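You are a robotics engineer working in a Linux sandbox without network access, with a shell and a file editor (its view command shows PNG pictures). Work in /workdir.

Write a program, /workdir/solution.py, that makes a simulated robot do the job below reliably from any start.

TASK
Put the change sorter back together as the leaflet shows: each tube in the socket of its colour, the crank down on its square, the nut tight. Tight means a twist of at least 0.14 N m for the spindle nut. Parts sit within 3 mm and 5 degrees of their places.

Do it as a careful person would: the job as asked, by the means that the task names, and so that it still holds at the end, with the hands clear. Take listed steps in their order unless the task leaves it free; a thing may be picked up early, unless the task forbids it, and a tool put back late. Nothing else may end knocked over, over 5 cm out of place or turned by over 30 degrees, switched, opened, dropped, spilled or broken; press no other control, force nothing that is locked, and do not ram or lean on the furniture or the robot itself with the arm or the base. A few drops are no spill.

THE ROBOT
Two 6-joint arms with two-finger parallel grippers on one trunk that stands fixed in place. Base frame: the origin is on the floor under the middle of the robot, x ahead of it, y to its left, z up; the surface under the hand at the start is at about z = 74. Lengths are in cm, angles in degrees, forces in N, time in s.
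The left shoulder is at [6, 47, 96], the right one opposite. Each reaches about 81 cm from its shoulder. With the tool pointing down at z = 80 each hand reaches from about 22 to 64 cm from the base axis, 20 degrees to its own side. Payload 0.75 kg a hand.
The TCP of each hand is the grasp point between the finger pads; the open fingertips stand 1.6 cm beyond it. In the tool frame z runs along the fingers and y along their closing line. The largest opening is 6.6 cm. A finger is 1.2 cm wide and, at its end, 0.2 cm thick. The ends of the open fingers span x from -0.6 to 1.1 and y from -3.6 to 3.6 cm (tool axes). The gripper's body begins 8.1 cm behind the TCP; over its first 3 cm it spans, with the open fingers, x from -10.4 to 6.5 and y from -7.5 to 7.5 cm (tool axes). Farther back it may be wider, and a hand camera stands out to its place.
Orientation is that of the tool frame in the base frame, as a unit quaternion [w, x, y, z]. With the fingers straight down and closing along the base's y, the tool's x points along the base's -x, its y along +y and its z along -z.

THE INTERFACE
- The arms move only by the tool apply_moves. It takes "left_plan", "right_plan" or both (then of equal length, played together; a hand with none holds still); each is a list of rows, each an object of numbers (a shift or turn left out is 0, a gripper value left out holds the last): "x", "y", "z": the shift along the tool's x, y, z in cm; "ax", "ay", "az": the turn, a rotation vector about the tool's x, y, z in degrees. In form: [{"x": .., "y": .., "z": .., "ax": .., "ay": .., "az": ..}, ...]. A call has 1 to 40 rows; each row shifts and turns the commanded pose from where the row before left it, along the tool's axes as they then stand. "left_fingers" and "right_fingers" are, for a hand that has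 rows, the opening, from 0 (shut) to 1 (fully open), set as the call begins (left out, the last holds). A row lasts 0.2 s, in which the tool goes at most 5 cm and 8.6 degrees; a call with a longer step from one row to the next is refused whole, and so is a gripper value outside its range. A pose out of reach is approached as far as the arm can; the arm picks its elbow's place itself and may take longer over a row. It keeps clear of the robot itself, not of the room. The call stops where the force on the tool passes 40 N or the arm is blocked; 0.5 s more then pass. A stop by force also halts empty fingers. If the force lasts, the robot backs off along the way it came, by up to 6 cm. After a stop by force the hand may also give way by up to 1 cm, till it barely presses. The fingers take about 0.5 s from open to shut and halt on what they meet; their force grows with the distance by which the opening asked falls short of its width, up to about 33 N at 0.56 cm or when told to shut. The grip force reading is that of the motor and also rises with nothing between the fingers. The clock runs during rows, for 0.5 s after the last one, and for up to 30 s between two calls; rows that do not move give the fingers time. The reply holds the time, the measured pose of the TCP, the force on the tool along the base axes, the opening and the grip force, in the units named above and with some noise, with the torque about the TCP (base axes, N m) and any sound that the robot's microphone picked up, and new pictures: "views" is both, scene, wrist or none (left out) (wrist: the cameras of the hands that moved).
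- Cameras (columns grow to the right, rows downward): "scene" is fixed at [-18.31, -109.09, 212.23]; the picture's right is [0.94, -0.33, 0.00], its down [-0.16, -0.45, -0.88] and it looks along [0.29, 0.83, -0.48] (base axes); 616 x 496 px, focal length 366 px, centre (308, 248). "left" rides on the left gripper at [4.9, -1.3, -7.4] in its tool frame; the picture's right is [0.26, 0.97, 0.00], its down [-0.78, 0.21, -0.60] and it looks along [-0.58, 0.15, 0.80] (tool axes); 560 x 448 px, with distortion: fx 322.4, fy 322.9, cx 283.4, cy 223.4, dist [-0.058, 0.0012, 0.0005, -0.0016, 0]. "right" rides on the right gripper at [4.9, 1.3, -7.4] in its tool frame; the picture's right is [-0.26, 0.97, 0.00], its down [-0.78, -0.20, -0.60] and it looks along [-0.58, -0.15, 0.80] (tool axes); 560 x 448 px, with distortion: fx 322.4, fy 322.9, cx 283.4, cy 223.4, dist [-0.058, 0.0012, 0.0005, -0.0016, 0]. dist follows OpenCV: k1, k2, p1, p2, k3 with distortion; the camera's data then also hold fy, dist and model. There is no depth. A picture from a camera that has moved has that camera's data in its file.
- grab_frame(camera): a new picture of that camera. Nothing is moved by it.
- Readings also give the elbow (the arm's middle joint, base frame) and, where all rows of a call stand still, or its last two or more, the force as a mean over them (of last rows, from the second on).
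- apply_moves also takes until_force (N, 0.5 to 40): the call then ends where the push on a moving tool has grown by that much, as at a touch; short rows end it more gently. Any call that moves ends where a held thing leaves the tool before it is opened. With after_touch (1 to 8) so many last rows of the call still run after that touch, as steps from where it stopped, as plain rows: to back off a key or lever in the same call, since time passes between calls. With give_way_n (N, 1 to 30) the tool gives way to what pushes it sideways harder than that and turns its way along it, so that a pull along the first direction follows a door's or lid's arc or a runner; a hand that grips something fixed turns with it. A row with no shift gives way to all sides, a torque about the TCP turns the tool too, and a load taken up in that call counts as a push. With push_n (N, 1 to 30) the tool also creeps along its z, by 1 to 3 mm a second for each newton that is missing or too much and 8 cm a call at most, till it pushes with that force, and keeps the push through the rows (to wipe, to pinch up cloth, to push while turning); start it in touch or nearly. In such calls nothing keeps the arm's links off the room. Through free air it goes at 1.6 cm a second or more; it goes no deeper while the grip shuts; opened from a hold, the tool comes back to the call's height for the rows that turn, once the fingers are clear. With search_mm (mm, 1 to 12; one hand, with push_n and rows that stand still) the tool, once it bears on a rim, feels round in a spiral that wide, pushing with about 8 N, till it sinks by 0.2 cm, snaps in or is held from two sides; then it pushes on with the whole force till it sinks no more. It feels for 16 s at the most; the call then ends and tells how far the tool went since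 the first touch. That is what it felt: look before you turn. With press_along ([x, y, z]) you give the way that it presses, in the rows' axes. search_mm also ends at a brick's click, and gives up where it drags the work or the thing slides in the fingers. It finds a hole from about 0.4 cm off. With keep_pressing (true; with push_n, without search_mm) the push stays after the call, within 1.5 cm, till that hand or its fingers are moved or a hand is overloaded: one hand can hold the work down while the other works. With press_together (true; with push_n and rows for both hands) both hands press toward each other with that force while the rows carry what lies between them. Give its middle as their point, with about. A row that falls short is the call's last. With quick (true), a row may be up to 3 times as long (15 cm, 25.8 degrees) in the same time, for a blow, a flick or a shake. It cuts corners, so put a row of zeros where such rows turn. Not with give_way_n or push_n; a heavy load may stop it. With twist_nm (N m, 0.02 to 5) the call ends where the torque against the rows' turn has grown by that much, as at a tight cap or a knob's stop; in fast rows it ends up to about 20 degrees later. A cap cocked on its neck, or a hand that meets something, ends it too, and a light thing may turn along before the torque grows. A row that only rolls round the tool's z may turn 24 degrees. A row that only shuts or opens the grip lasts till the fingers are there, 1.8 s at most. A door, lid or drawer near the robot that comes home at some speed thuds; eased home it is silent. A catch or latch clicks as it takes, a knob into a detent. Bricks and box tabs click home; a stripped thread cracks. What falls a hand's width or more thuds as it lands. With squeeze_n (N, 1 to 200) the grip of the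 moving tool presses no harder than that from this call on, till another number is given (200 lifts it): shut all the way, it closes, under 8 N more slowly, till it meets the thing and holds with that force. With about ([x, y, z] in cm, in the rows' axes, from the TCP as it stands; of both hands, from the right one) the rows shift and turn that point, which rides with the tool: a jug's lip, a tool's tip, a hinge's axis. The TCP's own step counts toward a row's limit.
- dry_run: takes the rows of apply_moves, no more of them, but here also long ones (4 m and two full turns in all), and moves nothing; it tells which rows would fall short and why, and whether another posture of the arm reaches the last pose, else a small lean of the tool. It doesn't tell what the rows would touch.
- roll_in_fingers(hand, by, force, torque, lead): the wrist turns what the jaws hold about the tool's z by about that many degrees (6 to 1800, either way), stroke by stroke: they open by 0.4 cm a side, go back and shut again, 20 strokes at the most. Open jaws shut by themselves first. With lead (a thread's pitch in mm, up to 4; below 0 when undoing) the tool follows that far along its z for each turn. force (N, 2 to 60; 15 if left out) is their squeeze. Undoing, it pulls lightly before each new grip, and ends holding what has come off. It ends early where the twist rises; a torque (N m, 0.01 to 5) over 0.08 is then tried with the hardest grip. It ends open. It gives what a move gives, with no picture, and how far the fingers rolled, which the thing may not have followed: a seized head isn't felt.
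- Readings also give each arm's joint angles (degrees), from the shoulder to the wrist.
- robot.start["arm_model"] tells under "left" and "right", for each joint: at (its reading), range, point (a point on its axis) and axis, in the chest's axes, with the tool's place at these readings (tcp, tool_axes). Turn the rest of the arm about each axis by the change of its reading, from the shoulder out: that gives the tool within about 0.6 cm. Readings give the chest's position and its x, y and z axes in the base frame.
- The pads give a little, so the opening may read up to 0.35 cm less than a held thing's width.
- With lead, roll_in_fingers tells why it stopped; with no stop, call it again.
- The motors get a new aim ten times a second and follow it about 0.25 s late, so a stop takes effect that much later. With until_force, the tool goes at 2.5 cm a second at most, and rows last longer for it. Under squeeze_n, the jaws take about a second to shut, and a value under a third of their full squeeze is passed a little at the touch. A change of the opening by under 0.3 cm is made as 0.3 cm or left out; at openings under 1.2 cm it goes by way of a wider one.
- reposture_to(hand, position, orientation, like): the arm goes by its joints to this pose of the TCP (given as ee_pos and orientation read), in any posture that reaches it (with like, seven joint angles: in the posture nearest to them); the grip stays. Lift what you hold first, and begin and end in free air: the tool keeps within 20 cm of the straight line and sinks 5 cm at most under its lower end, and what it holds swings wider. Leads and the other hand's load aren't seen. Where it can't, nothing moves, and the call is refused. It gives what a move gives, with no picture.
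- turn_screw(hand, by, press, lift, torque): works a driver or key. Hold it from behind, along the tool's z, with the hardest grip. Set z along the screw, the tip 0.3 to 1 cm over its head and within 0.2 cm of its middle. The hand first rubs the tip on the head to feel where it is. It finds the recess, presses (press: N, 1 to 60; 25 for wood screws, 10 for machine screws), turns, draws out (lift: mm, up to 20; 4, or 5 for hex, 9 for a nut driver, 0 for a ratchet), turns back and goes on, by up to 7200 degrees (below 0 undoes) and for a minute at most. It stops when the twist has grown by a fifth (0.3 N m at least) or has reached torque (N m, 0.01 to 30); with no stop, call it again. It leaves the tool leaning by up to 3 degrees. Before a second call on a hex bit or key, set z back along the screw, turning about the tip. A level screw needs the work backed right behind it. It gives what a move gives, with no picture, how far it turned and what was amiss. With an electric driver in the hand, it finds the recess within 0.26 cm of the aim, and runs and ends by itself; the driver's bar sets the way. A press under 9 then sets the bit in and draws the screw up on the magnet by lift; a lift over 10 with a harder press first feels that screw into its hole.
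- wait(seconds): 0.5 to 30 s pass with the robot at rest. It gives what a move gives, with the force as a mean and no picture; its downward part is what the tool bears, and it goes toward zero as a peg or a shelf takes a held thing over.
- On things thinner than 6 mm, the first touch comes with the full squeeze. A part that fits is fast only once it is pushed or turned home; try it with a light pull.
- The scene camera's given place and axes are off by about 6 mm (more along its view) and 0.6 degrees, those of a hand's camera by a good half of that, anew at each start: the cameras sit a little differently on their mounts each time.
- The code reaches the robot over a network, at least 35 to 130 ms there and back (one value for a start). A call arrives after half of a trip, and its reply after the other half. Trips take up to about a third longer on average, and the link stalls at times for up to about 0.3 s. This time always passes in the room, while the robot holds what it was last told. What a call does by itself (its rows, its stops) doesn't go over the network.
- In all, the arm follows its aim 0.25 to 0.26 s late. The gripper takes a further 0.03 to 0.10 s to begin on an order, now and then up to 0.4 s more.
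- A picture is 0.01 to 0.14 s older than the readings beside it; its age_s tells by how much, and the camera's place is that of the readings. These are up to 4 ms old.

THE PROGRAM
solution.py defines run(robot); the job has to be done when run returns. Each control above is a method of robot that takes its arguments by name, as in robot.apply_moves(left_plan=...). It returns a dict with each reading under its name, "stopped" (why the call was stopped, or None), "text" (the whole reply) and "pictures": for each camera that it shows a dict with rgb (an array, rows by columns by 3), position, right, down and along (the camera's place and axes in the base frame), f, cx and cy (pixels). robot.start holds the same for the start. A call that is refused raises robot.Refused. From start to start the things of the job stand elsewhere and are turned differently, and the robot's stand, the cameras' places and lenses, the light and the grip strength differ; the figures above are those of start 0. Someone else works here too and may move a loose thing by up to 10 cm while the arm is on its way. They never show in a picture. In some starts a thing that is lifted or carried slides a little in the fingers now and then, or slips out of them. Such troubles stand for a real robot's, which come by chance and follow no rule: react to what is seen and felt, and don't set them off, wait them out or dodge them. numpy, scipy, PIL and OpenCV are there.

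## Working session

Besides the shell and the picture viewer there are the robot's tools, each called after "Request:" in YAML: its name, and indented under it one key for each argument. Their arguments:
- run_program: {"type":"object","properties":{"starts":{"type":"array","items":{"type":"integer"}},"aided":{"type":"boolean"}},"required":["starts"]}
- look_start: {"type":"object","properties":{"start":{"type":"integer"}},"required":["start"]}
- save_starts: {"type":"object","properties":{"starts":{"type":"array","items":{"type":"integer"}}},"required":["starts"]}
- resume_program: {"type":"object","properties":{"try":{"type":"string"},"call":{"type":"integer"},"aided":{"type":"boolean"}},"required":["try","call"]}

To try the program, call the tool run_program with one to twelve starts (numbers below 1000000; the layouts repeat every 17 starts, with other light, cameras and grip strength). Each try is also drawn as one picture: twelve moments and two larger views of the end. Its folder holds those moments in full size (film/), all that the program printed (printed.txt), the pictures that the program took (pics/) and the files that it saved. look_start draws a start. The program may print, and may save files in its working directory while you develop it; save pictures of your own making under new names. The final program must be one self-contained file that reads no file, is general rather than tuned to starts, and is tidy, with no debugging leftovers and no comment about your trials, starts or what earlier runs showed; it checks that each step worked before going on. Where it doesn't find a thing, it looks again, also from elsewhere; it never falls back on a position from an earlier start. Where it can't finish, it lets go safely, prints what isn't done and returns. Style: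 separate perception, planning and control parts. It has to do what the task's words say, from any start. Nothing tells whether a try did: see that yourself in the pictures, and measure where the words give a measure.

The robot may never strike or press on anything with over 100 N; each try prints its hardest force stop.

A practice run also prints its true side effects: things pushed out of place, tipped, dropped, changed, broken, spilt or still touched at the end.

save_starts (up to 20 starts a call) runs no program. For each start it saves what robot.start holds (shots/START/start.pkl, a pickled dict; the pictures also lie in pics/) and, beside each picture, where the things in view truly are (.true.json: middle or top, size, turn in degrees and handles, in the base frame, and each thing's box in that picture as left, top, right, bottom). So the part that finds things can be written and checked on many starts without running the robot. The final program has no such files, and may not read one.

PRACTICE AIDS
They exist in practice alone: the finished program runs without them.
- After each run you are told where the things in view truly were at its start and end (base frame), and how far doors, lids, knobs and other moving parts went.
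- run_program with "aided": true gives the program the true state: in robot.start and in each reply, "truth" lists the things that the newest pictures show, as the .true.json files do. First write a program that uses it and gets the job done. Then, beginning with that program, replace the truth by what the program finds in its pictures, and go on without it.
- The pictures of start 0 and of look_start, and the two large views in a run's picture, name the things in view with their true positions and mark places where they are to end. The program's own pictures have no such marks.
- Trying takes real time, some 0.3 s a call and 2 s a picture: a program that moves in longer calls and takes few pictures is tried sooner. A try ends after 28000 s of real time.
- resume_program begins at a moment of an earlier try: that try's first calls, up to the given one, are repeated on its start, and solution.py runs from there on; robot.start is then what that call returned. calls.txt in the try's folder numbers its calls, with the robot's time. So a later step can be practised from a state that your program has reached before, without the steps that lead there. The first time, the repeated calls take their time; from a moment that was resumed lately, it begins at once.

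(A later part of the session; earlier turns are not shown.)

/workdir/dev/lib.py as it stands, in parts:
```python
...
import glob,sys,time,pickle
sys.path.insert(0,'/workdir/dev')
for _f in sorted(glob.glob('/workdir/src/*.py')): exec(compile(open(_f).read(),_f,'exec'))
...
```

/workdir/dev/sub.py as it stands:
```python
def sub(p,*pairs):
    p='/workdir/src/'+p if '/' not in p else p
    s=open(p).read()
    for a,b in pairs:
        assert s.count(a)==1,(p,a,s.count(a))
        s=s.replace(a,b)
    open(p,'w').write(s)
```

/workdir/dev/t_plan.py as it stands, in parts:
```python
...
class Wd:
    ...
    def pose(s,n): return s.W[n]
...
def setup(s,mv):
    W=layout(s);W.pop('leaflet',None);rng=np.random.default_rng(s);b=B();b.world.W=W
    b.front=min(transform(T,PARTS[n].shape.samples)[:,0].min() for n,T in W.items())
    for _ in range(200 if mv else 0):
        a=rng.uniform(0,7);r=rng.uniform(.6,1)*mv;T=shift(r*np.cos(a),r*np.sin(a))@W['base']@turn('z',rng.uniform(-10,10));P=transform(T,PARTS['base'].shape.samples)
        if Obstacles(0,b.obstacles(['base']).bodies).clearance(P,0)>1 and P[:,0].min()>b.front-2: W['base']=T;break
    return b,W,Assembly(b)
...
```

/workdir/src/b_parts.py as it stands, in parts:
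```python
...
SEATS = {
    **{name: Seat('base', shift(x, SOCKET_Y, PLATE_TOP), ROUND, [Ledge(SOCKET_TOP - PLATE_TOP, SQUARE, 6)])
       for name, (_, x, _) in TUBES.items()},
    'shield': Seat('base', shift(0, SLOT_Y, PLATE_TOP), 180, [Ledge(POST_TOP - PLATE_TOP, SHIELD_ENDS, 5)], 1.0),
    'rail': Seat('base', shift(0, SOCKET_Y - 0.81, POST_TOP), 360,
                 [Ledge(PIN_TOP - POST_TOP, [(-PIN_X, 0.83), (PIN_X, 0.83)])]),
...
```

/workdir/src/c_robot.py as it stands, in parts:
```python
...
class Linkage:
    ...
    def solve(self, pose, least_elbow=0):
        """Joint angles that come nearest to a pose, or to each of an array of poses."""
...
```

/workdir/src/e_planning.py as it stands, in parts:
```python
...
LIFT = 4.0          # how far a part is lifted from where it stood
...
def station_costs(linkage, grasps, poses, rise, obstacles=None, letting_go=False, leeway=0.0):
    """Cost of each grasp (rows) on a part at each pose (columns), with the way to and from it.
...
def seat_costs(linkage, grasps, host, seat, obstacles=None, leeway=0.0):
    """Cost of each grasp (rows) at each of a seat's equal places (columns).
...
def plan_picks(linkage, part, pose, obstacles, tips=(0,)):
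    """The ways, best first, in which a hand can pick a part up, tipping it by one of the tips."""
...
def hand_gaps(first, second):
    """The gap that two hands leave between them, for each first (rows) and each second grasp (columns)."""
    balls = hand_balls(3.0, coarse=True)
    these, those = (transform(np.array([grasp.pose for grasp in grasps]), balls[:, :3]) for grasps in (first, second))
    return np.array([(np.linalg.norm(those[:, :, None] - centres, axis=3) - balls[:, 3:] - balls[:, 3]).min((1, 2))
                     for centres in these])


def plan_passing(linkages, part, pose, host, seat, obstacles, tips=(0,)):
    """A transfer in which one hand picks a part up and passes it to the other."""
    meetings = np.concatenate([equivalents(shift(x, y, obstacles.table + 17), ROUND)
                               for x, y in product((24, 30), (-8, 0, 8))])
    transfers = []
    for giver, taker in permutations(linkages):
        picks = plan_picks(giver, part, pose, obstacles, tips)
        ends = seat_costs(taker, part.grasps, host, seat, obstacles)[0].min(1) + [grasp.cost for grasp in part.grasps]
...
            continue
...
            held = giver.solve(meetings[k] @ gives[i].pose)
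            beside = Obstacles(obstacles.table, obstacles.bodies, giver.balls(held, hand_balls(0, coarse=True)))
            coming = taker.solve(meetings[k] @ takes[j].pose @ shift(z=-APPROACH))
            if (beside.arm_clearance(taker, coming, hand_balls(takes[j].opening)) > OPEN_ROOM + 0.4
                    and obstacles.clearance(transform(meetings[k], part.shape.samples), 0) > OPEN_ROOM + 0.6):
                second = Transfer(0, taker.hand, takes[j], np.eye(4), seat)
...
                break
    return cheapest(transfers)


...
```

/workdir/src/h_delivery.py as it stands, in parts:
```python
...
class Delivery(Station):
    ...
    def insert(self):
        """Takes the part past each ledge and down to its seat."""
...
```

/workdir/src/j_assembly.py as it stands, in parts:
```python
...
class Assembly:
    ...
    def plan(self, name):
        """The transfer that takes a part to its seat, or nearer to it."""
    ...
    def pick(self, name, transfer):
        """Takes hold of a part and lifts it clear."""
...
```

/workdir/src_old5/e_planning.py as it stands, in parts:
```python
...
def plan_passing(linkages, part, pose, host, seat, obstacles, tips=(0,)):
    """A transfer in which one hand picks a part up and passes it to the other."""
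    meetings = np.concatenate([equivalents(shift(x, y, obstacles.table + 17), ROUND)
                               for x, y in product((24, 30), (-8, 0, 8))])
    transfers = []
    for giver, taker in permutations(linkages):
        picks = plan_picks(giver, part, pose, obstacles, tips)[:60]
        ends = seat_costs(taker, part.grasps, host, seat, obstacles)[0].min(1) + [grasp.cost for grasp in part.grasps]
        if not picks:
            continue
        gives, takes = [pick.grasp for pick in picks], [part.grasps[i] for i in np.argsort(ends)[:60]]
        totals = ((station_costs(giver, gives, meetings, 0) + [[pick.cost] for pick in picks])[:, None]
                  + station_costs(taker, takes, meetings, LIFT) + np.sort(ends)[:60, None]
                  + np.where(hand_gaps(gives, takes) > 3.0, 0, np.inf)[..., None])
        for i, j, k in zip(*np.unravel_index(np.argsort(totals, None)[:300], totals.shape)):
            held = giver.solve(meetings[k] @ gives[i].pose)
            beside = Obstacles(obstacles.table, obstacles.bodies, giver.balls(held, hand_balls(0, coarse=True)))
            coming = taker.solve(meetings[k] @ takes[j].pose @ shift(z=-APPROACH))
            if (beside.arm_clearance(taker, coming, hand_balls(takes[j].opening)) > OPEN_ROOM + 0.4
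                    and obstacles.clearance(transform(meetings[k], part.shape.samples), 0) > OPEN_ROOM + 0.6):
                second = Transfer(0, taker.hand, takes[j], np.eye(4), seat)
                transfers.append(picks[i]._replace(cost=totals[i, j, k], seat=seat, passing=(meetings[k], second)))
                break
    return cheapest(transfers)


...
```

```bash
cd /workdir; cat src/j_assembly.py src/h_delivery.py
```

```text
# =============================================================================
# Control: the steps of the job
# =============================================================================

class Assembly:
    """Takes each part to its seat, in the leaflet's order."""

    ATTEMPTS = 14
    SHIELD_TIPS = np.arange(-48, 49, 6)

    def __init__(self, bench):
        self.bench, self.world = bench, bench.world

    def prepare(self):
        for arm in self.bench.arms.values():
            arm.take_over()
        self.bench.look(*HANDS)
        self.bench.survey(least_views=6)
        self.bench.front = min(self.bench.points_on(name, 200)[:, 0].min() for name in PARTS)

    def is_seated(self, name, seat):
        """Whether a part is, as last seen, down on a seat all round."""
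        if not (self.world.knows(name) and self.world.knows(seat.host)) or self.world.holders[name] in HANDS:
            return False
        part, offset = PARTS[name], inverse(seat.pose) @ self.world.pose(name, seat.host)
        offset = shift(z=np.clip(-offset[2, 3], 0, seat.thread)) @ offset
        level = part.key[1][2]
        points = [(0, 0, level), *product(*zip(part.shape.low[:2], part.shape.high[:2]), [level])]
        moves = transform(offset, np.array(points)) - points
        return (np.abs(moves[:, 2]).max() < 0.4 and np.linalg.norm(moves[0]) < 0.5
                and abs(wrap(yaw_of(offset), seat.turns)) < 10)

    def plan(self, name):
        """The transfer that takes a part to its seat, or nearer to it."""
        bench, world, seat = self.bench, self.world, SEATS[name]
        part, pose, obstacles = PARTS[name], world.pose(name), bench.obstacles(without=[name])
        linkages, fallen = world.linkages.values(), lean_of(pose) > FALLEN
        any_way = part._replace(grasps=[*part.grasps, *part.righting.grasps])
        if name == 'disc':
            seat = looking_ahead(linkages, world.pose(seat.host), seat, PARTS['crank'], SEATS['crank'])
        task = pose, world.pose(seat.host), seat, obstacles
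        if name == 'shield':
            task = linkages, any_way if fallen else part, *task, self.SHIELD_TIPS
            direct = plan_transfer(*task)
            return direct if direct.cost < 25 else cheapest([direct, plan_passing(*task)])
        direct = plan_transfer(linkages, part, *task)
        if direct.cost < 9 and not fallen:
            return direct
        detour = NO_TRANSFER if fallen else plan_relay(linkages, part, *task, bench.random)
        if detour.hand is None and (fallen or direct.hand is None):
            detour = plan_righting(linkages, any_way, pose, obstacles, bench.random)
        return detour if detour.cost + 3 * (not fallen) < direct.cost else direct

    def pick(self, name, transfer):
        """Takes hold of a part and lifts it clear."""
        bench, world, hand, grasp = self.bench, self.world, transfer.hand, transfer.grasp
        arm, linkage, holder = bench.arms[hand], world.linkages[hand], world.holders[name]
        tipped = lean_of(transfer.offset) > 1
        note('pick', name, hand, transfer.cost, 'lean %.0f tip %.0f' % (180 - lean_of(grasp.pose), lean_of(transfer.offset)), transfer.seat.host)

        def taken():
            return world.pose(name) @ transfer.offset

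        def tool(back):
            return taken() @ grasp.pose @ shift(z=-back)

        postures = linkage.solve(np.array([tool(APPROACH), tool(0)]))
        if holder not in HANDS:
            bench.make_way(hand, postures)
        if not bench.travel(hand, postures[0], grasp.opening, holder not in HANDS):
            raise Trouble(f'no way to the {name}')
        if name not in bench.look(hand):
            bench.vision.misses[name] += 1
            raise Trouble(f'the {name} is not where it was')
        if np.isinf(station_costs(linkage, [grasp], taken()[None], LIFT, bench.obstacles(without=[name]), leeway=0.2)):
            raise Trouble(f'the {name} has been moved')
        bench.glide(hand, tool(3.5))
        bench.look(hand)
        if bench.vision.misses[name]:
            raise Trouble(f'the {name} is not where it was')
        bench.settle(hand, tool(1.0), 0.15, tries=2)
        bench.glide(hand, tool(0), 0.4, learn=False)
        miss = pose_twist(inverse(world.pose(hand)) @ tool(0)) * [1, 0, 1, 0, 1, 0]
        if tipped:
            if lean_of(world.pose(name)) > FALLEN:
                arm.shut(10)
            pivoting = np.maximum((world.pose(name) - taken())[:3, 3], [-np.inf, -np.inf, 0])
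            bench.glide(hand, shift(*pivoting) @ tool(0), 0.5, learn=False)
        arm.shut()
        note('grip', name, arm.opening, grasp.width, miss)
        if not max(grasp.width - 0.6, 0.08) < arm.opening < grasp.width + 0.35:
            bench.vision.misses[name] += 1
            raise Trouble(f'the fingers missed the {name}')
        world.put(name, hand, twist_pose(miss) @ inverse(grasp.pose), 0)
        pivot = adjoint(shift(*grasp.pose[:3, 3]))
        world.loosen(name, world.play(name, 0.15, 0.04) + pivot @ covariance(0, (0, 0, PARTS[name].swivel)) @ pivot.T)
        if holder in HANDS:
            bench.arms[holder].set_fingers(grasp.opening)
            bench.back_off(holder)
        else:
            lift = world.pose(name) @ shift(z=LIFT) @ inverse(world.pose(name)) if tipped else shift(z=LIFT)
            bench.glide(hand, lift @ world.pose(hand), 1.0)
        bench.look(hand)

    def pass_on(self, name, meeting, transfer):
        """Holds a part out at this pose, where the other hand takes it."""
        giver = self.world.holders[name]
        if not self.bench.travel(giver, self.world.linkages[giver].solve(meeting @ self.world.pose(giver, name))):
            raise Trouble(f'no way to pass the {name} on')
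        self.bench.look(giver)
        self.pick(name, transfer)

    def deliver(self, name, seat):
        """Takes a held part to a seat; if its grasp is no good for that, back to the table."""
        delivery = Delivery(self.bench, name, seat)
        if np.isinf(delivery.cost):
            delivery = Delivery(self.bench, name, self.parking(name))
        delivery.approach()
        checkpoint('hover ' + name)
        try:
            delivery.insert()
        except Trouble as trouble:
            note('trouble in seat', trouble)
            if self.grips(delivery.hand, name):
                delivery.rise_to(rise_over(delivery.seat))
                raise
        delivery.release()
        self.confirm(delivery)

    def confirm(self, delivery):
        """Looks, if need be from several sides, whether a part has gone into its place."""
        bench, name = self.bench, delivery.name
        seen = name in bench.look(*delivery.cameras)
        for hand in (delivery.hand, OTHER_HAND[delivery.hand], delivery.hand):
            note('released', name, seen, pose_twist(delivery.offset()), self.is_seated(name, delivery.seat))
            if seen and (delivery.seat.host == 'table' or self.is_seated(name, delivery.seat)):
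                return
            delivery.expect(0.5)
            seen = bench.inspect(hand, name)
        if not seen:
            bench.vision.lose(name)

    def parking(self, name):
        """A seat where a held part can be left."""
        if name == 'shield':
            return STAND_SEAT
        part, obstacles = PARTS[name], self.bench.obstacles(without=[name])
        seats = table_seats(part, (*part.righting.tilts, *part.righting.sides), obstacles, self.bench.random, 20)
        parked = plan_set_down(self.world.linkages[self.world.holders[name]], grasp_on(self.world, name), seats, obstacles)
        if np.isinf(parked.cost):
            raise Trouble(f'no room to set the {name} down')
        return parked.seat

    def grips(self, hand, name):
        thinnest = min(grasp.width for grasp in (*PARTS[name].grasps, *PARTS[name].righting.grasps))
        return self.bench.arms[hand].opening > max(thinnest - 0.6, 0.08)

    def recover(self):
        """Brings the hands, and what is known of them, back to a safe state."""
        bench, world = self.bench, self.world
        for hand, arm in bench.arms.items():
            arm.hold()
            for name in bench.held(hand):
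                if not self.grips(hand, name):
                    bench.vision.lose(name)
            room = bench.obstacles().arm_clearance(world.linkages[hand], arm.joints, bench.carried(hand))
            if room < 1.5 and not bench.held(hand):
                arm.set_fingers(min(arm.opening + 1.0, FULL_OPENING))
                bench.back_off(hand)

    def fit(self, name):
        bench, world, seat = self.bench, self.world, SEATS[name]
        for attempt in range(self.ATTEMPTS):
            try:
                bench.survey()
                if self.is_seated(name, SEATS[name]):
                    world.hand_over(name, SEATS[name].host, 0)
                    if SEATS[name].thread:
                        Tightening(bench).run()
                    bench.vision.fitted.add(name)
                    return
                if world.holders[name] not in HANDS:
                    transfer = self.plan(name)
                    if transfer.hand is None:
                        raise Defeat(f'no grasp for the {name}')
                    seat = transfer.seat
                    self.pick(name, transfer)
                    if transfer.passing:
                        self.pass_on(name, *transfer.passing)
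                self.deliver(name, seat)
            except Trouble as trouble:
                note('trouble', trouble)
                self.recover()
        raise Defeat(f'the {name} could not be fitted')

    def withdraw(self):
        """Sets down what the hands still hold, and takes them clear of the work."""
        self.bench.wary = False
        for _ in range(3):
            try:
                self.recover()
                for hand in HANDS:
                    for name in self.bench.held(hand):
                        self.deliver(name, self.parking(name))
                if all([self.bench.rest(hand) for hand in HANDS]):
                    return
            except Trouble as trouble:
                print(f'While clearing the hands: {trouble}.')

    def run(self):
        """Does the job as far as it can; returns the parts that are not fitted."""
        pending = list(SEATS)
        try:
            self.prepare()
            checkpoint('surveyed')
            for name in SEATS:
                self.fit(name)
                pending.remove(name)
                checkpoint('done ' + name)
            for hand in HANDS:
                self.bench.inspect(hand, 'base')
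        except (Trouble, Defeat) as reason:
            print(f'Stopped: {reason}.')
        self.withdraw()
        return [name for name, seat in SEATS.items()
                if name in pending or self.bench.vision.misses[name] > 2 or not self.is_seated(name, seat)]


def run(robot):
    undone = Assembly(Workbench(robot)).run()
    print('Not done: ' + ', '.join(undone) + '.' if undone else 'The change sorter is together and its nut is tight.')


# =============================================================================
# Control: setting a part into its seat
# =============================================================================

def grasp_on(world, name):
    """The grasp by which a part is now held."""
    hand = world.holders[name]
    return Grasp(world.pose(hand, name), world.openings[hand], FULL_OPENING, 0)


class Station:
    """A hand at work on a part over its seat, with the other camera watching. Heights count from the seat."""

    def __init__(self, bench, name, seat, grasps):
        """Chooses the best of each hand's grasps, and of the seat's equal places."""
        self.bench, self.world, self.name, self.seat = bench, bench.world, name, seat
        choices = []
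        for hand, options in grasps.items():
            costs, spans = seat_costs(self.world.linkages[hand], options, self.world.pose(seat.host), seat,
                                      bench.obstacles(without=[name]), leeway=0.3)
            choices += [(costs[i, j], hand, options[i], spans[i, j], j) for i, j in enumerate(costs.argmin(1))]
        self.cost, self.hand, self.grasp, self.span, index = min(choices, key=lambda choice: choice[0] + choice[2].cost)
        self.place = equivalents(seat.pose, seat.turns)[index]
        self.arm, self.linkage = bench.arms[self.hand], self.world.linkages[self.hand]
        self.cameras = (self.hand,) if seat.host == 'table' else HANDS
        note('station', name, seat.host, self.hand, self.cost, self.span)

    def frame(self):
        return self.world.pose(self.seat.host) @ self.place

    def grip(self):
        """The pose of the tool in the part's frame."""
        return self.grasp.pose

    def tool_at(self, height, aside=np.eye(4)):
        """The pose of the tool that holds the part at this height, and so far from over its place."""
        return self.frame() @ shift(z=height) @ aside @ self.seat.stance @ self.grip()

    def offset(self):
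        """The part's pose, seen from its place."""
        return inverse(self.frame()) @ self.world.pose(self.name) @ inverse(self.seat.stance)

    def height(self):
        return self.offset()[2, 3]

    def ahead(self):
        """Postures that the arm is going to take."""
        low = self.tool_at(self.seat.slide, turn('z', -np.arange(0, self.span + 1, 15)))
        return self.linkage.solve(np.array([self.tool_at(rise_over(self.seat)), *low, *(low @ shift(z=-APPROACH))]))

    def watch(self):
        """Brings the other camera to where it sees the seat and the part, most of all its outer ends."""
        if self.seat.host == 'table':
            return
        own, base = PARTS[self.name].shape.samples, self.bench.points_on('base', 90)
        radii = np.linalg.norm(own[:, :2], axis=1)
        own = own[self.bench.random.choice(len(own), 50, p=radii ** 8 / (radii ** 8).sum())]
        own = transform(self.frame() @ shift(z=self.seat.ledges[-1].height + 0.5), own)
        nearness = 1 / (3 + np.linalg.norm(base - self.frame()[:3, 3], axis=1)) ** 2
        weights = np.r_[np.full(len(own), 1 / len(own)), nearness / nearness.sum()]
        self.bench.view(OTHER_HAND[self.hand], np.vstack([own, base]), weights, SIDE_VIEW,
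                        self.world.pose(self.hand + ' camera')[:3, 3], ahead=self.ahead())

    def look(self, slide):
        """Looks at the part and the base, which a slide of that length may have nudged."""
        self.world.loosen('base', on_table(slide / 3, slide))
        self.bench.look(*self.cameras)
        if self.bench.vision.misses['base'] >= 2:
            raise Trouble('the base is not where it was')


class Delivery(Station):
    """Takes a held part to a seat and sets it in."""

    # The way onto a ledge: the share of the lead, the height over it, the share of the tilt, the press in N.
    LANDING = [(1, 0.2, 1, 0), (1, 0, 1, 0), (0.3, -0.05, 1, 0.4), (-0.3, -0.1, 1, 0.7),
               (-1.2, -0.15, 1, 0.9), (-0.6, -0.2, 0.5, 0.9), (0, -0.3, 0, 0.8)]
    LEAD = 0.17
    TRIES = 8

    def __init__(self, bench, name, seat):
        super().__init__(bench, name, seat, {bench.world.holders[name]: [grasp_on(bench.world, name)]})

    def grip(self):
        return self.world.pose(self.hand, self.name)

    def is_past(self, ledge):
        corners = transform(self.offset(), np.pad(ledge.corners, [(0, 0), (0, 1)]))
        return corners[:, 2].max() < ledge.height - 0.25

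    def look(self, slide):
        """Looks at the part, which may have slid that far in the fingers."""
        self.world.loosen(self.name, self.world.play(self.name, slide, slide / 4))
        super().look(slide)

    def pressing(self, tool, force):
        """Joint angles at which the tool presses the part down with this force."""
        joints = self.bench.reach(self.hand, tool)
        return joints + force * self.linkage.bend(joints, self.world.pose(self.name)[:3, 3])

    def approach(self):
        """Carries the part over its seat and brings the other camera to watch."""
        bench, hover = self.bench, rise_over(self.seat)
        stops = self.linkage.solve(np.array([self.tool_at(hover + rise) for rise in np.arange(HOVER, 11)]))
        room = bench.obstacles(without=[self.name]).arm_clearance(self.linkage, stops, bench.carried(self.hand))
        bench.make_way(self.hand, self.ahead())
        best = (np.minimum(room, OPEN_ROOM + 0.3) - 9 * (joint_margin(stops) < 0)).argmax()
        if not bench.travel(self.hand, stops[best]):
            raise Trouble(f'no way to the seat of the {self.name}')
        self.watch()
        self.look(0.1)
        bench.glide(self.hand, self.tool_at(hover))
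        self.look(0.03)

    def lower(self, height):
        """Lets the part down along its guides, a stretch at a time."""
        while self.height() > height + 2.4:
            before = self.height()
            self.bench.glide(self.hand, self.tool_at(max(before - 2.4, height + 1.0)), 0.5, learn=False)
            self.look(0.08)
            note('lower', self.name, pose_twist(self.offset()))
            if self.height() > before - 0.3:
                raise Trouble(f'the {self.name} jams')

    def land(self, ledge):
        """Feels the part past a ledge: its low edge goes in first and is drawn against its side."""
        bench, turns = self.bench, self.seat.turns
        ways = turn('z', np.arange(turns / 2, 360, turns))[:, :3, 0]
        outward = ways[(ways @ inverse(self.frame())[:3] @ np.r_[SHOULDER[self.hand], 1]).argmin()] * (ledge.tilt != 0)
        for attempt in range(self.TRIES):
            stray = twist_pose(bench.random.normal(size=6) * min(attempt, 4) * [0.035, 0.035, 0, 0, 0, 0.006])

            def tool(lead, rise, tilt):
                turning = tilt * ledge.tilt * np.cross(outward, [0, 0, 1]) + [0, 0, lead * ledge.swing * (-1) ** attempt]
                aside = twist_pose(np.r_[lead * self.LEAD * outward, np.radians(turning)])
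                return self.tool_at(ledge.height + rise, stray @ aside)

            bench.settle(self.hand, tool(1, 0.5, 1), 0.15, self.world.pose(self.name, self.hand)[:3, 3], 2)
            note('aimed', self.name, pose_twist(self.offset()))
            self.arm.follow([self.pressing(tool(*row[:3]), row[3]) for row in self.LANDING], learn=False)
            self.look(0.08)
            note('landed', self.name, attempt, pose_twist(self.offset()), self.height() - ledge.height, self.is_past(ledge))
            if self.is_past(ledge):
                return
            self.rise_to(ledge.height + 0.8)
            self.look(0.05)
        raise Trouble(f'the {self.name} does not go in')

    def insert(self):
        """Takes the part past each ledge and down to its seat."""
        for ledge in self.seat.ledges:
            if not self.is_past(ledge):
                self.lower(ledge.height)
                self.land(ledge)
        self.lower(self.seat.slide)
        home = self.tool_at(min(self.seat.slide, self.height()))
        self.arm.follow([*self.bench.line_to(self.hand, home, 0.5), self.pressing(home, 0.6)], learn=False)
        note('home', self.name, pose_twist(self.offset()))
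        if self.seat.thread:
            self.start_thread()

    def start_thread(self):
        """Gives the nut a first stroke, pressing it down, and tries with a light pull whether it has caught."""
        self.arm.shut(8)
        turns = turn('z', -np.linspace(0, self.span, int(self.span / 4)))
        self.arm.follow([self.pressing(tool, 1.5) for tool in self.tool_at(0, turns)], learn=False)
        self.bench.glide(self.hand, self.tool_at(0.8, turns[-1]), 0.4, learn=False)
        self.look(0.15)
        note('pulled', pose_twist(self.offset()))
        if not self.is_past(self.seat.ledges[0]):
            raise Trouble('the thread has not caught')
        self.bench.glide(self.hand, self.tool_at(self.height(), turns[-1]), learn=False)

    def release(self):
        """Lets go of the part and draws the hand back."""
        self.place = self.place @ turn('z', yaw_of(self.offset()))
        self.arm.set_fingers(release_opening(self.arm.opening) + 0.2)
        self.expect(max(self.height(), 0))
        self.bench.back_off(self.hand)

    def expect(self, drop=0.0):
        """Takes it that the part has gone into its place from this height."""
        if self.seat.host == 'table':
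            tilt = lean_of(self.seat.stance)
            pose = self.place @ self.seat.stance if tilt > FALLEN else self.place
            self.world.put(self.name, 'table', pose, on_table(0.3 + min(tilt / 50, 1), 3 + min(tilt / 5, 10), pose))
        else:
            self.world.put(self.name, self.seat.host, self.place,
                           covariance((0.05, 0.05, 0.12 + drop / 3), (0.8, 0.8, 2)))
        self.bench.vision.misses[self.name] = 0

    def rise_to(self, height):
        rise = max(height - self.height(), 0.5)
        self.bench.glide(self.hand, shift(z=rise) @ self.world.pose(self.hand), 0.6, learn=False)
```

```bash
cd /workdir; cat dev/t_plan.py; cat src/g_workbench.py src/f_control.py
```

```text
from lib import *
# usage: t_plan.py shift seeds... : the planner on the layouts, the base moved by up to shift
LK=[Linkage(h) for h in HANDS]
class Wd:
    linkages=dict(zip(HANDS,LK))
    def pose(s,n): return s.W[n]
class B:
    random=np.random.default_rng(0);world=Wd()
    def obstacles(s,without): return Obstacles(74,[(PARTS[k].shape,T) for k,T in s.world.W.items() if k not in without]+[(Workbench.LEAFLET,shift(z=74)),(PLINTH,np.eye(4))],None,s.front)
def setup(s,mv):
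    W=layout(s);W.pop('leaflet',None);rng=np.random.default_rng(s);b=B();b.world.W=W
    b.front=min(transform(T,PARTS[n].shape.samples)[:,0].min() for n,T in W.items())
    for _ in range(200 if mv else 0):
        a=rng.uniform(0,7);r=rng.uniform(.6,1)*mv;T=shift(r*np.cos(a),r*np.sin(a))@W['base']@turn('z',rng.uniform(-10,10));P=transform(T,PARTS['base'].shape.samples)
        if Obstacles(0,b.obstacles(['base']).bodies).clearance(P,0)>1 and P[:,0].min()>b.front-2: W['base']=T;break
    return b,W,Assembly(b)
if __name__=='__main__':
  mv=float(sys.argv[1])
  for s in map(int,sys.argv[2:]):
    b,W,job=setup(s,mv);line='%2d (%.0f %.0f) f%.0f '%(s,*W['base'][:2,3],b.front);t0=time.time()
    for n,seat in SEATS.items():
        tag=''
        for k in range(4):
            p=job.plan(n)
            if p.hand is None or p.seat.host!='table': break
            tag+='R%s(%.0f,%.0f) '%(p.hand[0],*p.seat.pose[:2,3]);W[n]=shift(z=74)@p.seat.pose
        tg=equivalents(W[seat.host]@seat.pose,seat.turns);W[n]=tg[0 if p.hand is None or p.passing or p.seat.host=='table' else seat_costs(Linkage(p.hand),[p.grasp],W[seat.host],p.seat,b.obstacles([n]))[0].argmin()]
        if p.hand is None or p.seat.host=='table': line+='| %s %sNONE!!! '%(n[:3],tag);continue
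        line+='| %s %s%s%s %.0f '%(n[:3],tag,p.hand[0],'P' if p.passing else '',p.cost)
    print(line,'%.0fs'%(time.time()-t0),flush=True)


# =============================================================================
# Control: both arms, with their cameras, among the parts
# =============================================================================

class Workbench:
    """Looks, and moves either hand clear of everything that is known to be on the table."""

    LEAFLET = Shape(9, Box((70, 100), (-60, 18), (0, 27), GLASS))
    CALIBRATION_LOOKS, SURVEY_VIEWS = 8, 36

    def __init__(self, robot):
        self.robot = robot
        self.world = World(robot.start)
        self.vision = Vision(self.world, robot.start)
        self.arms = {hand: Arm(robot, hand, self.world.read) for hand in HANDS}
        self.random = np.random.default_rng(1)
        self.looks = 0
        self.front = -np.inf    # the least x to which the table is known to reach
        self.wary = True        # whether to keep above wherever a missing part might stand

    def held(self, hand):
        return [name for name in self.world.parts() if self.world.holders[name] == hand]

    def missing(self):
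        return [name for name in PARTS if not self.world.knows(name)]

    def obstacles(self, hand=None, without=(), ahead=()):
        """What may be in the way of a hand, with the postures ahead of the other; with no hand, the things alone."""
        world, table = self.world, self.world.pose('table')
        bodies = [(PARTS[name].shape, world.pose(name)) for name in world.parts()
                  if name not in without and world.holders[name] != hand]
        bodies += [(self.LEAFLET, table), (PLINTH, np.eye(4))]
        if self.missing() and self.wary:
            height = max(PARTS[name].shape.high[2] for name in self.missing()) + 0.5
            bodies.append((Shape(9, Box((17, 95), (-70, 70), (0, height), GLASS)), table))
            bodies += [(Shape(9, Box(*zip(PARTS[name].shape.low, PARTS[name].shape.high), GLASS)), pose)
                       for name, pose in self.vision.last_poses.items() if name in self.missing()]
        balls = None
        if hand:
            other = OTHER_HAND[hand]
            postures = np.vstack([world.joints[other], *ahead])
            centres, radii = world.linkages[other].balls(postures, hand_balls(world.openings[other], coarse=True))
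            balls = np.concatenate(centres), np.tile(radii, len(postures))
        return Obstacles(table[2, 3], bodies, balls, self.front)

    def carried(self, hand, opening=None):
        """Balls, in the tool's axes, that cover a hand and what it holds."""
        balls = [hand_balls(max(opening or 0, self.world.openings[hand]))]
        for name in self.held(hand):
            points = transform(self.world.pose(name, hand), PARTS[name].shape.samples)
            balls.append(np.c_[points, np.full(len(points), 0.2)])
        return np.vstack(balls)

    def look(self, *hands):
        """Takes and reads pictures; returns the names of the parts that were seen."""
        reply = self.robot.apply_moves(views='wrist', **{hand + '_plan': [{}] for hand in hands})
        for arm in self.arms.values():
            arm.note(reply)
        for name in self.held('left') + self.held('right'):
            self.world.loosen(name, self.world.play(name, 0.04))
        self.pictures = [self.vision.develop(hand, reply['pictures'][hand]) for hand in hands]
        self.looks += 1
        if self.looks <= self.CALIBRATION_LOOKS:
            for picture in self.pictures:
                self.vision.calibrate(picture)
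        return self.vision.update(self.pictures)

    def make_way(self, hand, postures):
        """Sends the other arm to rest if it is near any of these postures."""
        if self.crowded(hand, postures):
            self.rest(OTHER_HAND[hand])

    def crowded(self, hand, joints):
        other_arm = Obstacles(0, [], self.obstacles(hand).balls)
        return other_arm.arm_clearance(self.world.linkages[hand], joints, self.carried(hand)).min() < 1.0

    def travel(self, hand, goal, opening=None, yield_way=True):
        """Takes an arm round the obstacles to these joint angles; tells if there was a way."""
        arm, linkage = self.arms[hand], self.world.linkages[hand]
        route = None
        if not self.crowded(hand, goal):
            route = plan_route(linkage, arm.joints, goal, self.carried(hand, opening), self.obstacles(hand))
        if route is None:
            return yield_way and self.rest(OTHER_HAND[hand]) and self.travel(hand, goal, opening, False)
        path = []
        for leg, (first, second) in enumerate(zip([arm.joints, *route], route)):
            if np.abs(second - first).max() > 0.01:
                line = linkage.line(first, second, 2.2 if leg in (0, len(route) - 1) else 4.2, 7.4)
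                path += [(first + line[0]) / 2, *line[:-1], (np.vstack([first, line])[-2] + second) / 2, second]
        fingers = {} if opening is None or self.held(hand) else {hand + '_fingers': opening / FULL_OPENING}
        arm.follow(path or [goal], **fingers)
        return True

    def rest(self, hand):
        return self.travel(hand, resting_joints(self.world.linkages[hand]), yield_way=False)

    def line_to(self, hand, pose, step):
        """Joint angles that take a tool straight to a pose."""
        start = self.world.pose(hand)
        twist = pose_twist(inverse(start) @ pose)
        count = int(np.max(np.divide(gap(start, pose), [step, 3 * step]))) + 1
        return self.reach(hand, np.array([start @ twist_pose(twist * (i + 1) / count) for i in range(count)]))

    def reach(self, hand, tools, tolerance=0.4):
        """Joint angles that bring a tool this near to each of the poses."""
        linkage = self.world.linkages[hand]
        path = np.clip(linkage.solve(tools, JOINT_LOW[2]), JOINT_LOW - 4, JOINT_HIGH + 1)
        if np.linalg.norm((linkage.tool(path) - tools)[..., :3, 3], axis=-1).max() > tolerance:
            raise Trouble(f'the {hand} hand cannot reach far enough')
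        return path

    def back_off(self, hand):
        """Draws a hand back along its fingers, or as nearly so as it can."""
        tools = self.world.pose(hand) @ shift(z=-np.arange(1, APPROACH + 0.1))
        self.arms[hand].follow(self.reach(hand, tools, np.inf))

    def glide(self, hand, pose, step=1.5, **options):
        self.arms[hand].follow(self.line_to(hand, pose, step), **options)

    def settle(self, hand, pose, tolerance, point=(0, 0, 0), tries=3):
        """Glides to a pose, and corrects until a point of the tool is near enough its place."""
        for _ in range(tries):
            self.glide(hand, pose)
            if gap(pose @ shift(*point), self.world.pose(hand) @ shift(*point))[0] < tolerance:
                break

    def view(self, hand, points, weights, style, across=None, opening=FULL_OPENING, ahead=()):
        """Brings a hand's camera to where it sees the points; tells if it got there."""
        here = self.arms[hand].joints
        views = plan_view(self.world.linkages[hand], here, self.vision.lenses[hand],
                          points, weights, style, self.obstacles(hand, ahead=ahead), self.random, across)
        return any(np.allclose(joints, here) or self.travel(hand, joints, opening, False) for joints in views)

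    def points_on(self, name, count):
        points = transform(self.world.pose(name), PARTS[name].shape.samples)
        return points[::len(points) // count + 1]

    def inspect(self, hand, name, style=CLOSE_VIEW):
        """Looks closely at a part; tells if it was seen."""
        points = self.points_on(name, 80)
        return self.view(hand, points, np.ones(len(points)), style) and name in self.look(hand)

    def coverage(self, picture, spots):
        """How well, from 0 to 1, a picture would show a part that stood on each of the spots."""
        camera = self.world.pose(picture.hand + ' camera')
        local = transform(inverse(camera), np.array([spots, spots + [0, 0, 5]]))
        ranges = np.linalg.norm(local[0], axis=1)
        return (picture.lens.sees(local, picture.cover, 25).all(0) * np.minimum(45 / ranges, 1) ** 2
                * (camera[2, 3] - spots[:, 2] > 0.66 * ranges) * ~self.obstacles().hides(spots, camera[:3, 3]))

    def lose_missed(self):
        """Gives up the places of parts that are no longer seen there; of a holder before what it holds."""
        world, vision = self.world, self.vision
        for name in world.parts():
            if (world.knows(name) and vision.misses[name] >= 2 and name not in vision.fitted
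                    and world.holders[name] not in HANDS):
                vision.lose(name)

    def survey(self, least_views=0):
        """Looks over the table from changing places until every part on it is accounted for."""
        spots = TABLE_SPOTS + [0, 0, TABLE_LEVEL + 1.5]
        spots = spots[self.LEAFLET.distance(TABLE_SPOTS) > 0]
        coverage = np.zeros(len(spots))
        for count in range(self.SURVEY_VIEWS):
            self.lose_missed()
            if count >= least_views and not self.missing():
                return
            points, weights, style, across = spots, 0.3 ** coverage, SURVEY_VIEW, None
            for name, pose in self.vision.last_poses.items():
                if name in self.missing():
                    weights = np.where(np.linalg.norm(spots[:, :2] - pose[:2, 3], axis=1) < 14,
                                       13 * 0.3 ** coverage, weights)
            for search in list(self.vision.searches.values())[:count % 9 < 6 and self.world.knows('base')]:
                points = transform(self.world.pose('table'), search.likely_places(200))
                weights, style = np.ones(len(points)), SEARCH_VIEW
                across = self.world.pose(self.pictures[0].hand + ' camera')[:3, 3]
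            shares = {hand: weights * np.interp(points[:, 1] * SIDE[hand], [-16, 0], [1e-6, 1]) for hand in HANDS}
            if count % 3 == 0:
                hand = max(HANDS, key=lambda hand: shares[hand].sum() / (5 if self.held(hand) else 1))
                self.rest(OTHER_HAND[hand])
            self.view(hand, points, shares[hand], style, across, FULL_OPENING - 1.2 * (count % 2))
            self.look(hand)
            coverage += self.coverage(self.pictures[0], spots)
            if points is spots:
                coverage += 0.15 * shares[hand] / shares[hand].max()
        raise Defeat('not found: ' + ', '.join(self.missing()))


# =============================================================================
# Control
# =============================================================================

HARDEST = 200       # the squeeze that sets the fingers no limit


class Trouble(Exception):
    """A step did not go as planned, and may be tried again."""


class Defeat(Exception):
    """The job cannot be finished."""


class Arm:
    """Drives one soft arm in joint angles, making up for its sag and its friction."""

    SAG = np.array([0, 1.3, 0.5, 0, 0, 0])
    FRICTION = np.array([0.25, 0.3, 0.3, 0.2, 0.25, 0.2])
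    LOADED_FRICTION = np.array([0, 0.5, 0.25, 0, 0, 0])
    MOST_LAG = np.array([1.0, 0.4])
    COMMAND_LOW = np.array([-174, -103, 15, -174, -104, -174])
    COMMAND_HIGH = np.array([174, 69.8, 177, 174, 125, 174])

    def __init__(self, robot, hand, on_reply):
        self.robot, self.hand, self.on_reply = robot, hand, on_reply
        self.nominal = Linkage(hand)
        # By joint: what its sag and its friction differ from the model, and the covariance of the two.
        self.lags = np.zeros((6, 2))
        self.lag_spread = np.tile(np.diag([0.3, 0.15]) ** 2, (6, 1, 1))
        self.reply = robot.start
        self.command = self.joints = read_joints(hand, robot.start)

    def note(self, reply):
        self.reply, self.joints = reply, read_joints(self.hand, reply)
        self.opening = reply[self.hand + '_gripper_width']
        self.on_reply(reply)

    def _command_for(self, joints, heading=0):
        loads = joint_loads(joints)
        sag = self.SAG * loads + self.lags[:, 0]
        friction = self.FRICTION + self.LOADED_FRICTION * np.abs(loads) + self.lags[:, 1]
        return np.clip(joints - sag + friction * heading, self.COMMAND_LOW, self.COMMAND_HIGH)

    def _learn(self, start, goal, heading):
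        """Corrects each moved joint's sag and friction by where it came to rest."""
        travel, miss, stretch = np.abs(goal - start), self.joints - goal, self.nominal.stretch(goal)
        # A nearly straight arm stops short of stretching out, which tells nothing about its joints.
        miss -= np.interp(goal[2], [40, 55], [1, 0]) * (miss @ stretch) * stretch
        self.lag_spread += np.diag([0.2, 0.06]) ** 2 * min(travel[:5].max() / 40 + 0.004, 1)
        for joint in np.flatnonzero(np.abs(heading) == 1):
            row, spread = np.array([1, -heading[joint]]), self.lag_spread[joint]
            gain = spread @ row / (row @ spread @ row + 0.17 ** 2)
            self.lags[joint] = np.clip(self.lags[joint] + gain * np.clip(miss[joint], -1, 1), -self.MOST_LAG, self.MOST_LAG)
            self.lag_spread[joint] -= np.outer(gain, row @ spread)

    def take_over(self):
        """Sets the commanded pose outright, to where it holds the arm as it stands."""
        self.command = self._command_for(self.joints)
        pose = self.nominal.tool(self.command)
        orientation = np.roll(Rotation.from_matrix(pose[:3, :3]).as_quat(), 1)
        try:
            self.note(self.robot.reposture_to(hand=self.hand, position=pose[:3, 3].tolist(),
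                                              orientation=orientation.tolist()))
        except self.robot.Refused:
            self.command = self.joints

    def _rows_to(self, command):
        """Rows from the last commanded pose to this one."""
        rows = []
        for joints in self.nominal.line(self.command, command, 4.8, 8.3):
            twist = pose_twist(inverse(self.nominal.tool(self.command)) @ self.nominal.tool(joints))
            values = np.r_[twist[:3], np.degrees(twist[3:])].tolist()
            rows.append(dict(zip(('x', 'y', 'z', 'ax', 'ay', 'az'), values)))
            self.command = joints
        return rows

    def _send(self, rows, **options):
        for first in range(0, len(rows), 40):
            last = first + 40 >= len(rows)
            chosen = {key: value for key, value in options.items() if last or key != 'views'}
            try:
                self.note(self.robot.apply_moves(**{self.hand + '_plan': rows[first:first + 40]}, **chosen))
                stop = self.reply['stopped'] or ('out of reach' in self.reply['text'] and 'a row fell short')
            except self.robot.Refused as refusal:
                stop = refusal
            if stop:
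                self.take_over()
                raise Trouble(f'the {self.hand} arm was stopped ({stop})')

    def follow(self, path, dwell=1, learn=True, relax=True, **options):
        """Moves through these joint angles, one to a row, then eases off so that no joint creeps on."""
        start, rows, heading = self.joints, [], np.zeros(6)
        for previous, joints in zip([start, *path], path):
            heading = np.clip(heading + (joints - previous) / 0.12, -1, 1)
            rows += self._rows_to(self._command_for(joints, heading))
        rows += [{}] * dwell
        if relax:
            rows += self._rows_to(self._command_for(path[-1]))
        self._send(rows, **options)
        if learn:
            self._learn(start, path[-1], heading)

    def hold(self, rows=1, **options):
        """Stands still for some rows."""
        self._send([{}] * rows, **options)

    def set_fingers(self, opening, **options):
        self.hold(3, **{self.hand + '_fingers': min(opening / FULL_OPENING, 1.0)}, **options)

    def shut(self, squeeze=HARDEST):
        self.set_fingers(0, squeeze_n=squeeze)

    def twist(self):
        """The torque about the vertical on the tool, with the joints' friction in it."""
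        return self.reply[self.hand + '_wrist_torque'][2]
```

```bash
cd /workdir; cat > /tmp/ed.py <<'EOF'
import sys;sys.path.insert(0,'/workdir/dev')
from sub import sub
sub('/workdir/src/e_planning.py',
("""        picks = plan_picks(giver, part, pose, obstacles, tips)[:60]
        ends = seat_costs(taker, part.grasps, host, seat, obstacles)[0].min(1) + [grasp.cost for grasp in part.grasps]
        if not picks:
            continue
        gives, takes = [pick.grasp for pick in picks], [part.grasps[i] for i in np.argsort(ends)[:60]]
        totals = ((station_costs(giver, gives, meetings, 0) + [[pick.cost] for pick in picks])[:, None]
                  + station_costs(taker, takes, meetings, LIFT) + np.sort(ends)[:60, None]
                  + np.where(hand_gaps(gives, takes) > 3.0, 0, np.inf)[..., None])
        for i, j, k in zip(*np.unravel_index(np.argsort(totals, None)[:300], totals.shape)):
            held = giver.solve(meetings[k] @ gives[i].pose)
""","""        picks = plan_picks(giver, part, pose, obstacles, tips)
        ends = seat_costs(taker, part.grasps, host, seat, obstacles)[0].min(1) + [grasp.cost for grasp in part.grasps]
        gives, takes = [pick.grasp for pick in picks], [grasp for grasp, end in zip(part.grasps, ends) if end < np.inf]
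        if not (gives and takes):
            continue
        giving = station_costs(giver, gives, meetings, 0) + [[pick.cost] for pick in picks]
        taking = station_costs(taker, takes, meetings, LIFT) + ends[ends < np.inf, None]
        pairs = np.argwhere(hand_gaps(gives, takes) > 3.0)
        totals = giving[pairs[:, 0]] + taking[pairs[:, 1]]
        for pair, k in zip(*np.unravel_index(np.argsort(totals, None)[:600], totals.shape)):
            i, j = pairs[pair]
            held = giver.solve(meetings[k] @ gives[i].pose)
"""),
("""                transfers.append(picks[i]._replace(cost=totals[i, j, k], seat=seat, passing=(meetings[k], second)))
""","""                transfers.append(picks[i]._replace(cost=totals[pair, k], seat=seat, passing=(meetings[k], second)))
"""))
EOF
python3 /tmp/ed.py; cat dev/lib.py | head -40; cat > /tmp/p.py <<'EOF'
import sys;sys.path.insert(0,'/workdir/dev')
from t_plan import *
mv=float(sys.argv[1]);n='shield'
for s in map(int,sys.argv[2:]):
    b,W,job=setup(s,mv)
    for k in SEATS:
        if k==n: break
        W[k]=W[SEATS[k].host]@SEATS[k].pose
    def desc(g): return 'x%.1f lean%.0f flip%d'%(g.pose[0,3],np.degrees(np.arctan2(-g.pose[0,2],-g.pose[2,2])),g.pose[1,1]>0)
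    t0=time.time();p=job.plan(n)
    print(s,p.hand,round(p.cost,1),p.hand and desc(p.grasp),p.passing and desc(p.passing[1].grasp),'%.1fs'%(time.time()-t0),flush=True)
EOF
python3 /tmp/p.py 10 14 0 1 2 3 4 5 6 7 8 9 10 11 12 13 15 16
```

```text
"""dev: loads the src modules into one namespace"""
import os;os.environ['OMP_NUM_THREADS']=os.environ['OPENBLAS_NUM_THREADS']='1'
import glob,sys,time,pickle
sys.path.insert(0,'/workdir/dev')
for _f in sorted(glob.glob('/workdir/src/*.py')): exec(compile(open(_f).read(),_f,'exec'))
np.set_printoptions(precision=2,suppress=True,linewidth=200)
TRUE={'change sorter base':'base','front shield':'shield','coin rail':'rail','hopper bowl':'bowl','pocket disc':'disc','hand crank':'crank','spindle nut':'nut','shield stand':'stand'}
def true_poses(things):
    out={}
    for t in things:
        n=TRUE.get(t['name'],t['name']);T=shift(*t['centre'][:2],t['foot_top_z'][0])@turn('z',t['yaw'])
        out[n]=T@{'bowl':shift(y=0.45),'crank':shift(x=-0.88)}.get(n,shift())
    if 'shield' in out and 'stand' not in out: out['stand']=out['shield']@shift(z=-.4)
    return out
def layout(s):
    import json
    return true_poses([t for c in ('scene','left','right') for t in json.load(open(f'/workdir/shots/{s%17}/pics/000_{c}.true.json'))['things']])
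def records(run):
    d=run if os.path.isdir(str(run)) else glob.glob('/workdir/runs/%s*'%run)[0]
    out=[]
    with open(d+'/rec.pkl','rb') as f:
        while True:
            try: x=pickle.load(f)
            except (EOFError,pickle.UnpicklingError): break
            if x[0]!='note' and x[2].get('pictures'):
                for v in x[2]['pictures'].values(): v['rgb']=cv2.imdecode(v['rgb'],1)
            out.append(x)
    return out
def montage(ims,cols,path='/workdir/v/a.png',scale=1,labels=None):
    ims=[cv2.resize(i,None,fx=scale,fy=scale,interpolation=cv2.INTER_AREA if scale<1 else cv2.INTER_CUBIC) for i in ims]
    h=max(i.shape[0] for i in ims);w=max(i.shape[1] for i in ims);out=np.zeros((h*-(-len(ims)//cols),w*cols,3),np.uint8)
    for k,i in enumerate(ims):
        y,x=k//cols*h,k%cols*w;out[y:y+i.shape[0],x:x+i.shape[1]]=i[:,:,::-1]
        cv2.putText(out,str(k if labels is None else labels[k]),(x+2,y+14),0,0.5,(0,255,255),1)
    cv2.imwrite(path,out)
def views(run):
    """(hand, reply) of each wrist picture"""
    return [(h,x[2]) for x in records(run) if x[0]!='note' and x[2].get('pictures') for h in x[2]['pictures'] if h!='scene']
def overlay(pic,items,scale=2):
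    im=np.clip(pic.image*135,0,255).astype(np.uint8);im=cv2.resize(im,None,fx=scale,fy=scale,interpolation=cv2.INTER_CUBIC)
14 left 11.4 x-4.4 lean-35 flip0 x4.3 lean20 flip1 7.0s
0 left 2.1 x0.0 lean-10 flip1 None 4.9s
1 left 9.6 x4.3 lean45 flip0 None 1.4s
2 left 1.6 x-0.1 lean0 flip0 None 4.5s
3 left 2.8 x0.1 lean20 flip0 None 3.9s
4 left 3.5 x-0.1 lean-20 flip1 None 3.1s
5 left 7.0 x4.3 lean45 flip0 None 4.4s
6 left 6.5 x-0.2 lean-35 flip1 None 2.6s
7 left 3.2 x-0.2 lean-30 flip1 None 3.0s
8 left 17.0 x-4.3 lean-45 flip1 None 0.9s
9 left 3.1 x0.2 lean30 flip0 None 3.8s
10 left 3.4 x0.2 lean30 flip0 None 3.8s
11 left 20.9 x-4.3 lean-25 flip0 None 0.5s
12 left 4.3 x-0.1 lean-20 flip1 None 3.5s
13 left 2.2 x-0.1 lean-20 flip1 None 4.0s
15 left 3.4 x-0.1 lean-25 flip1 None 3.2s
16 left 1.5 x0.0 lean-10 flip1 None 5.8s
```

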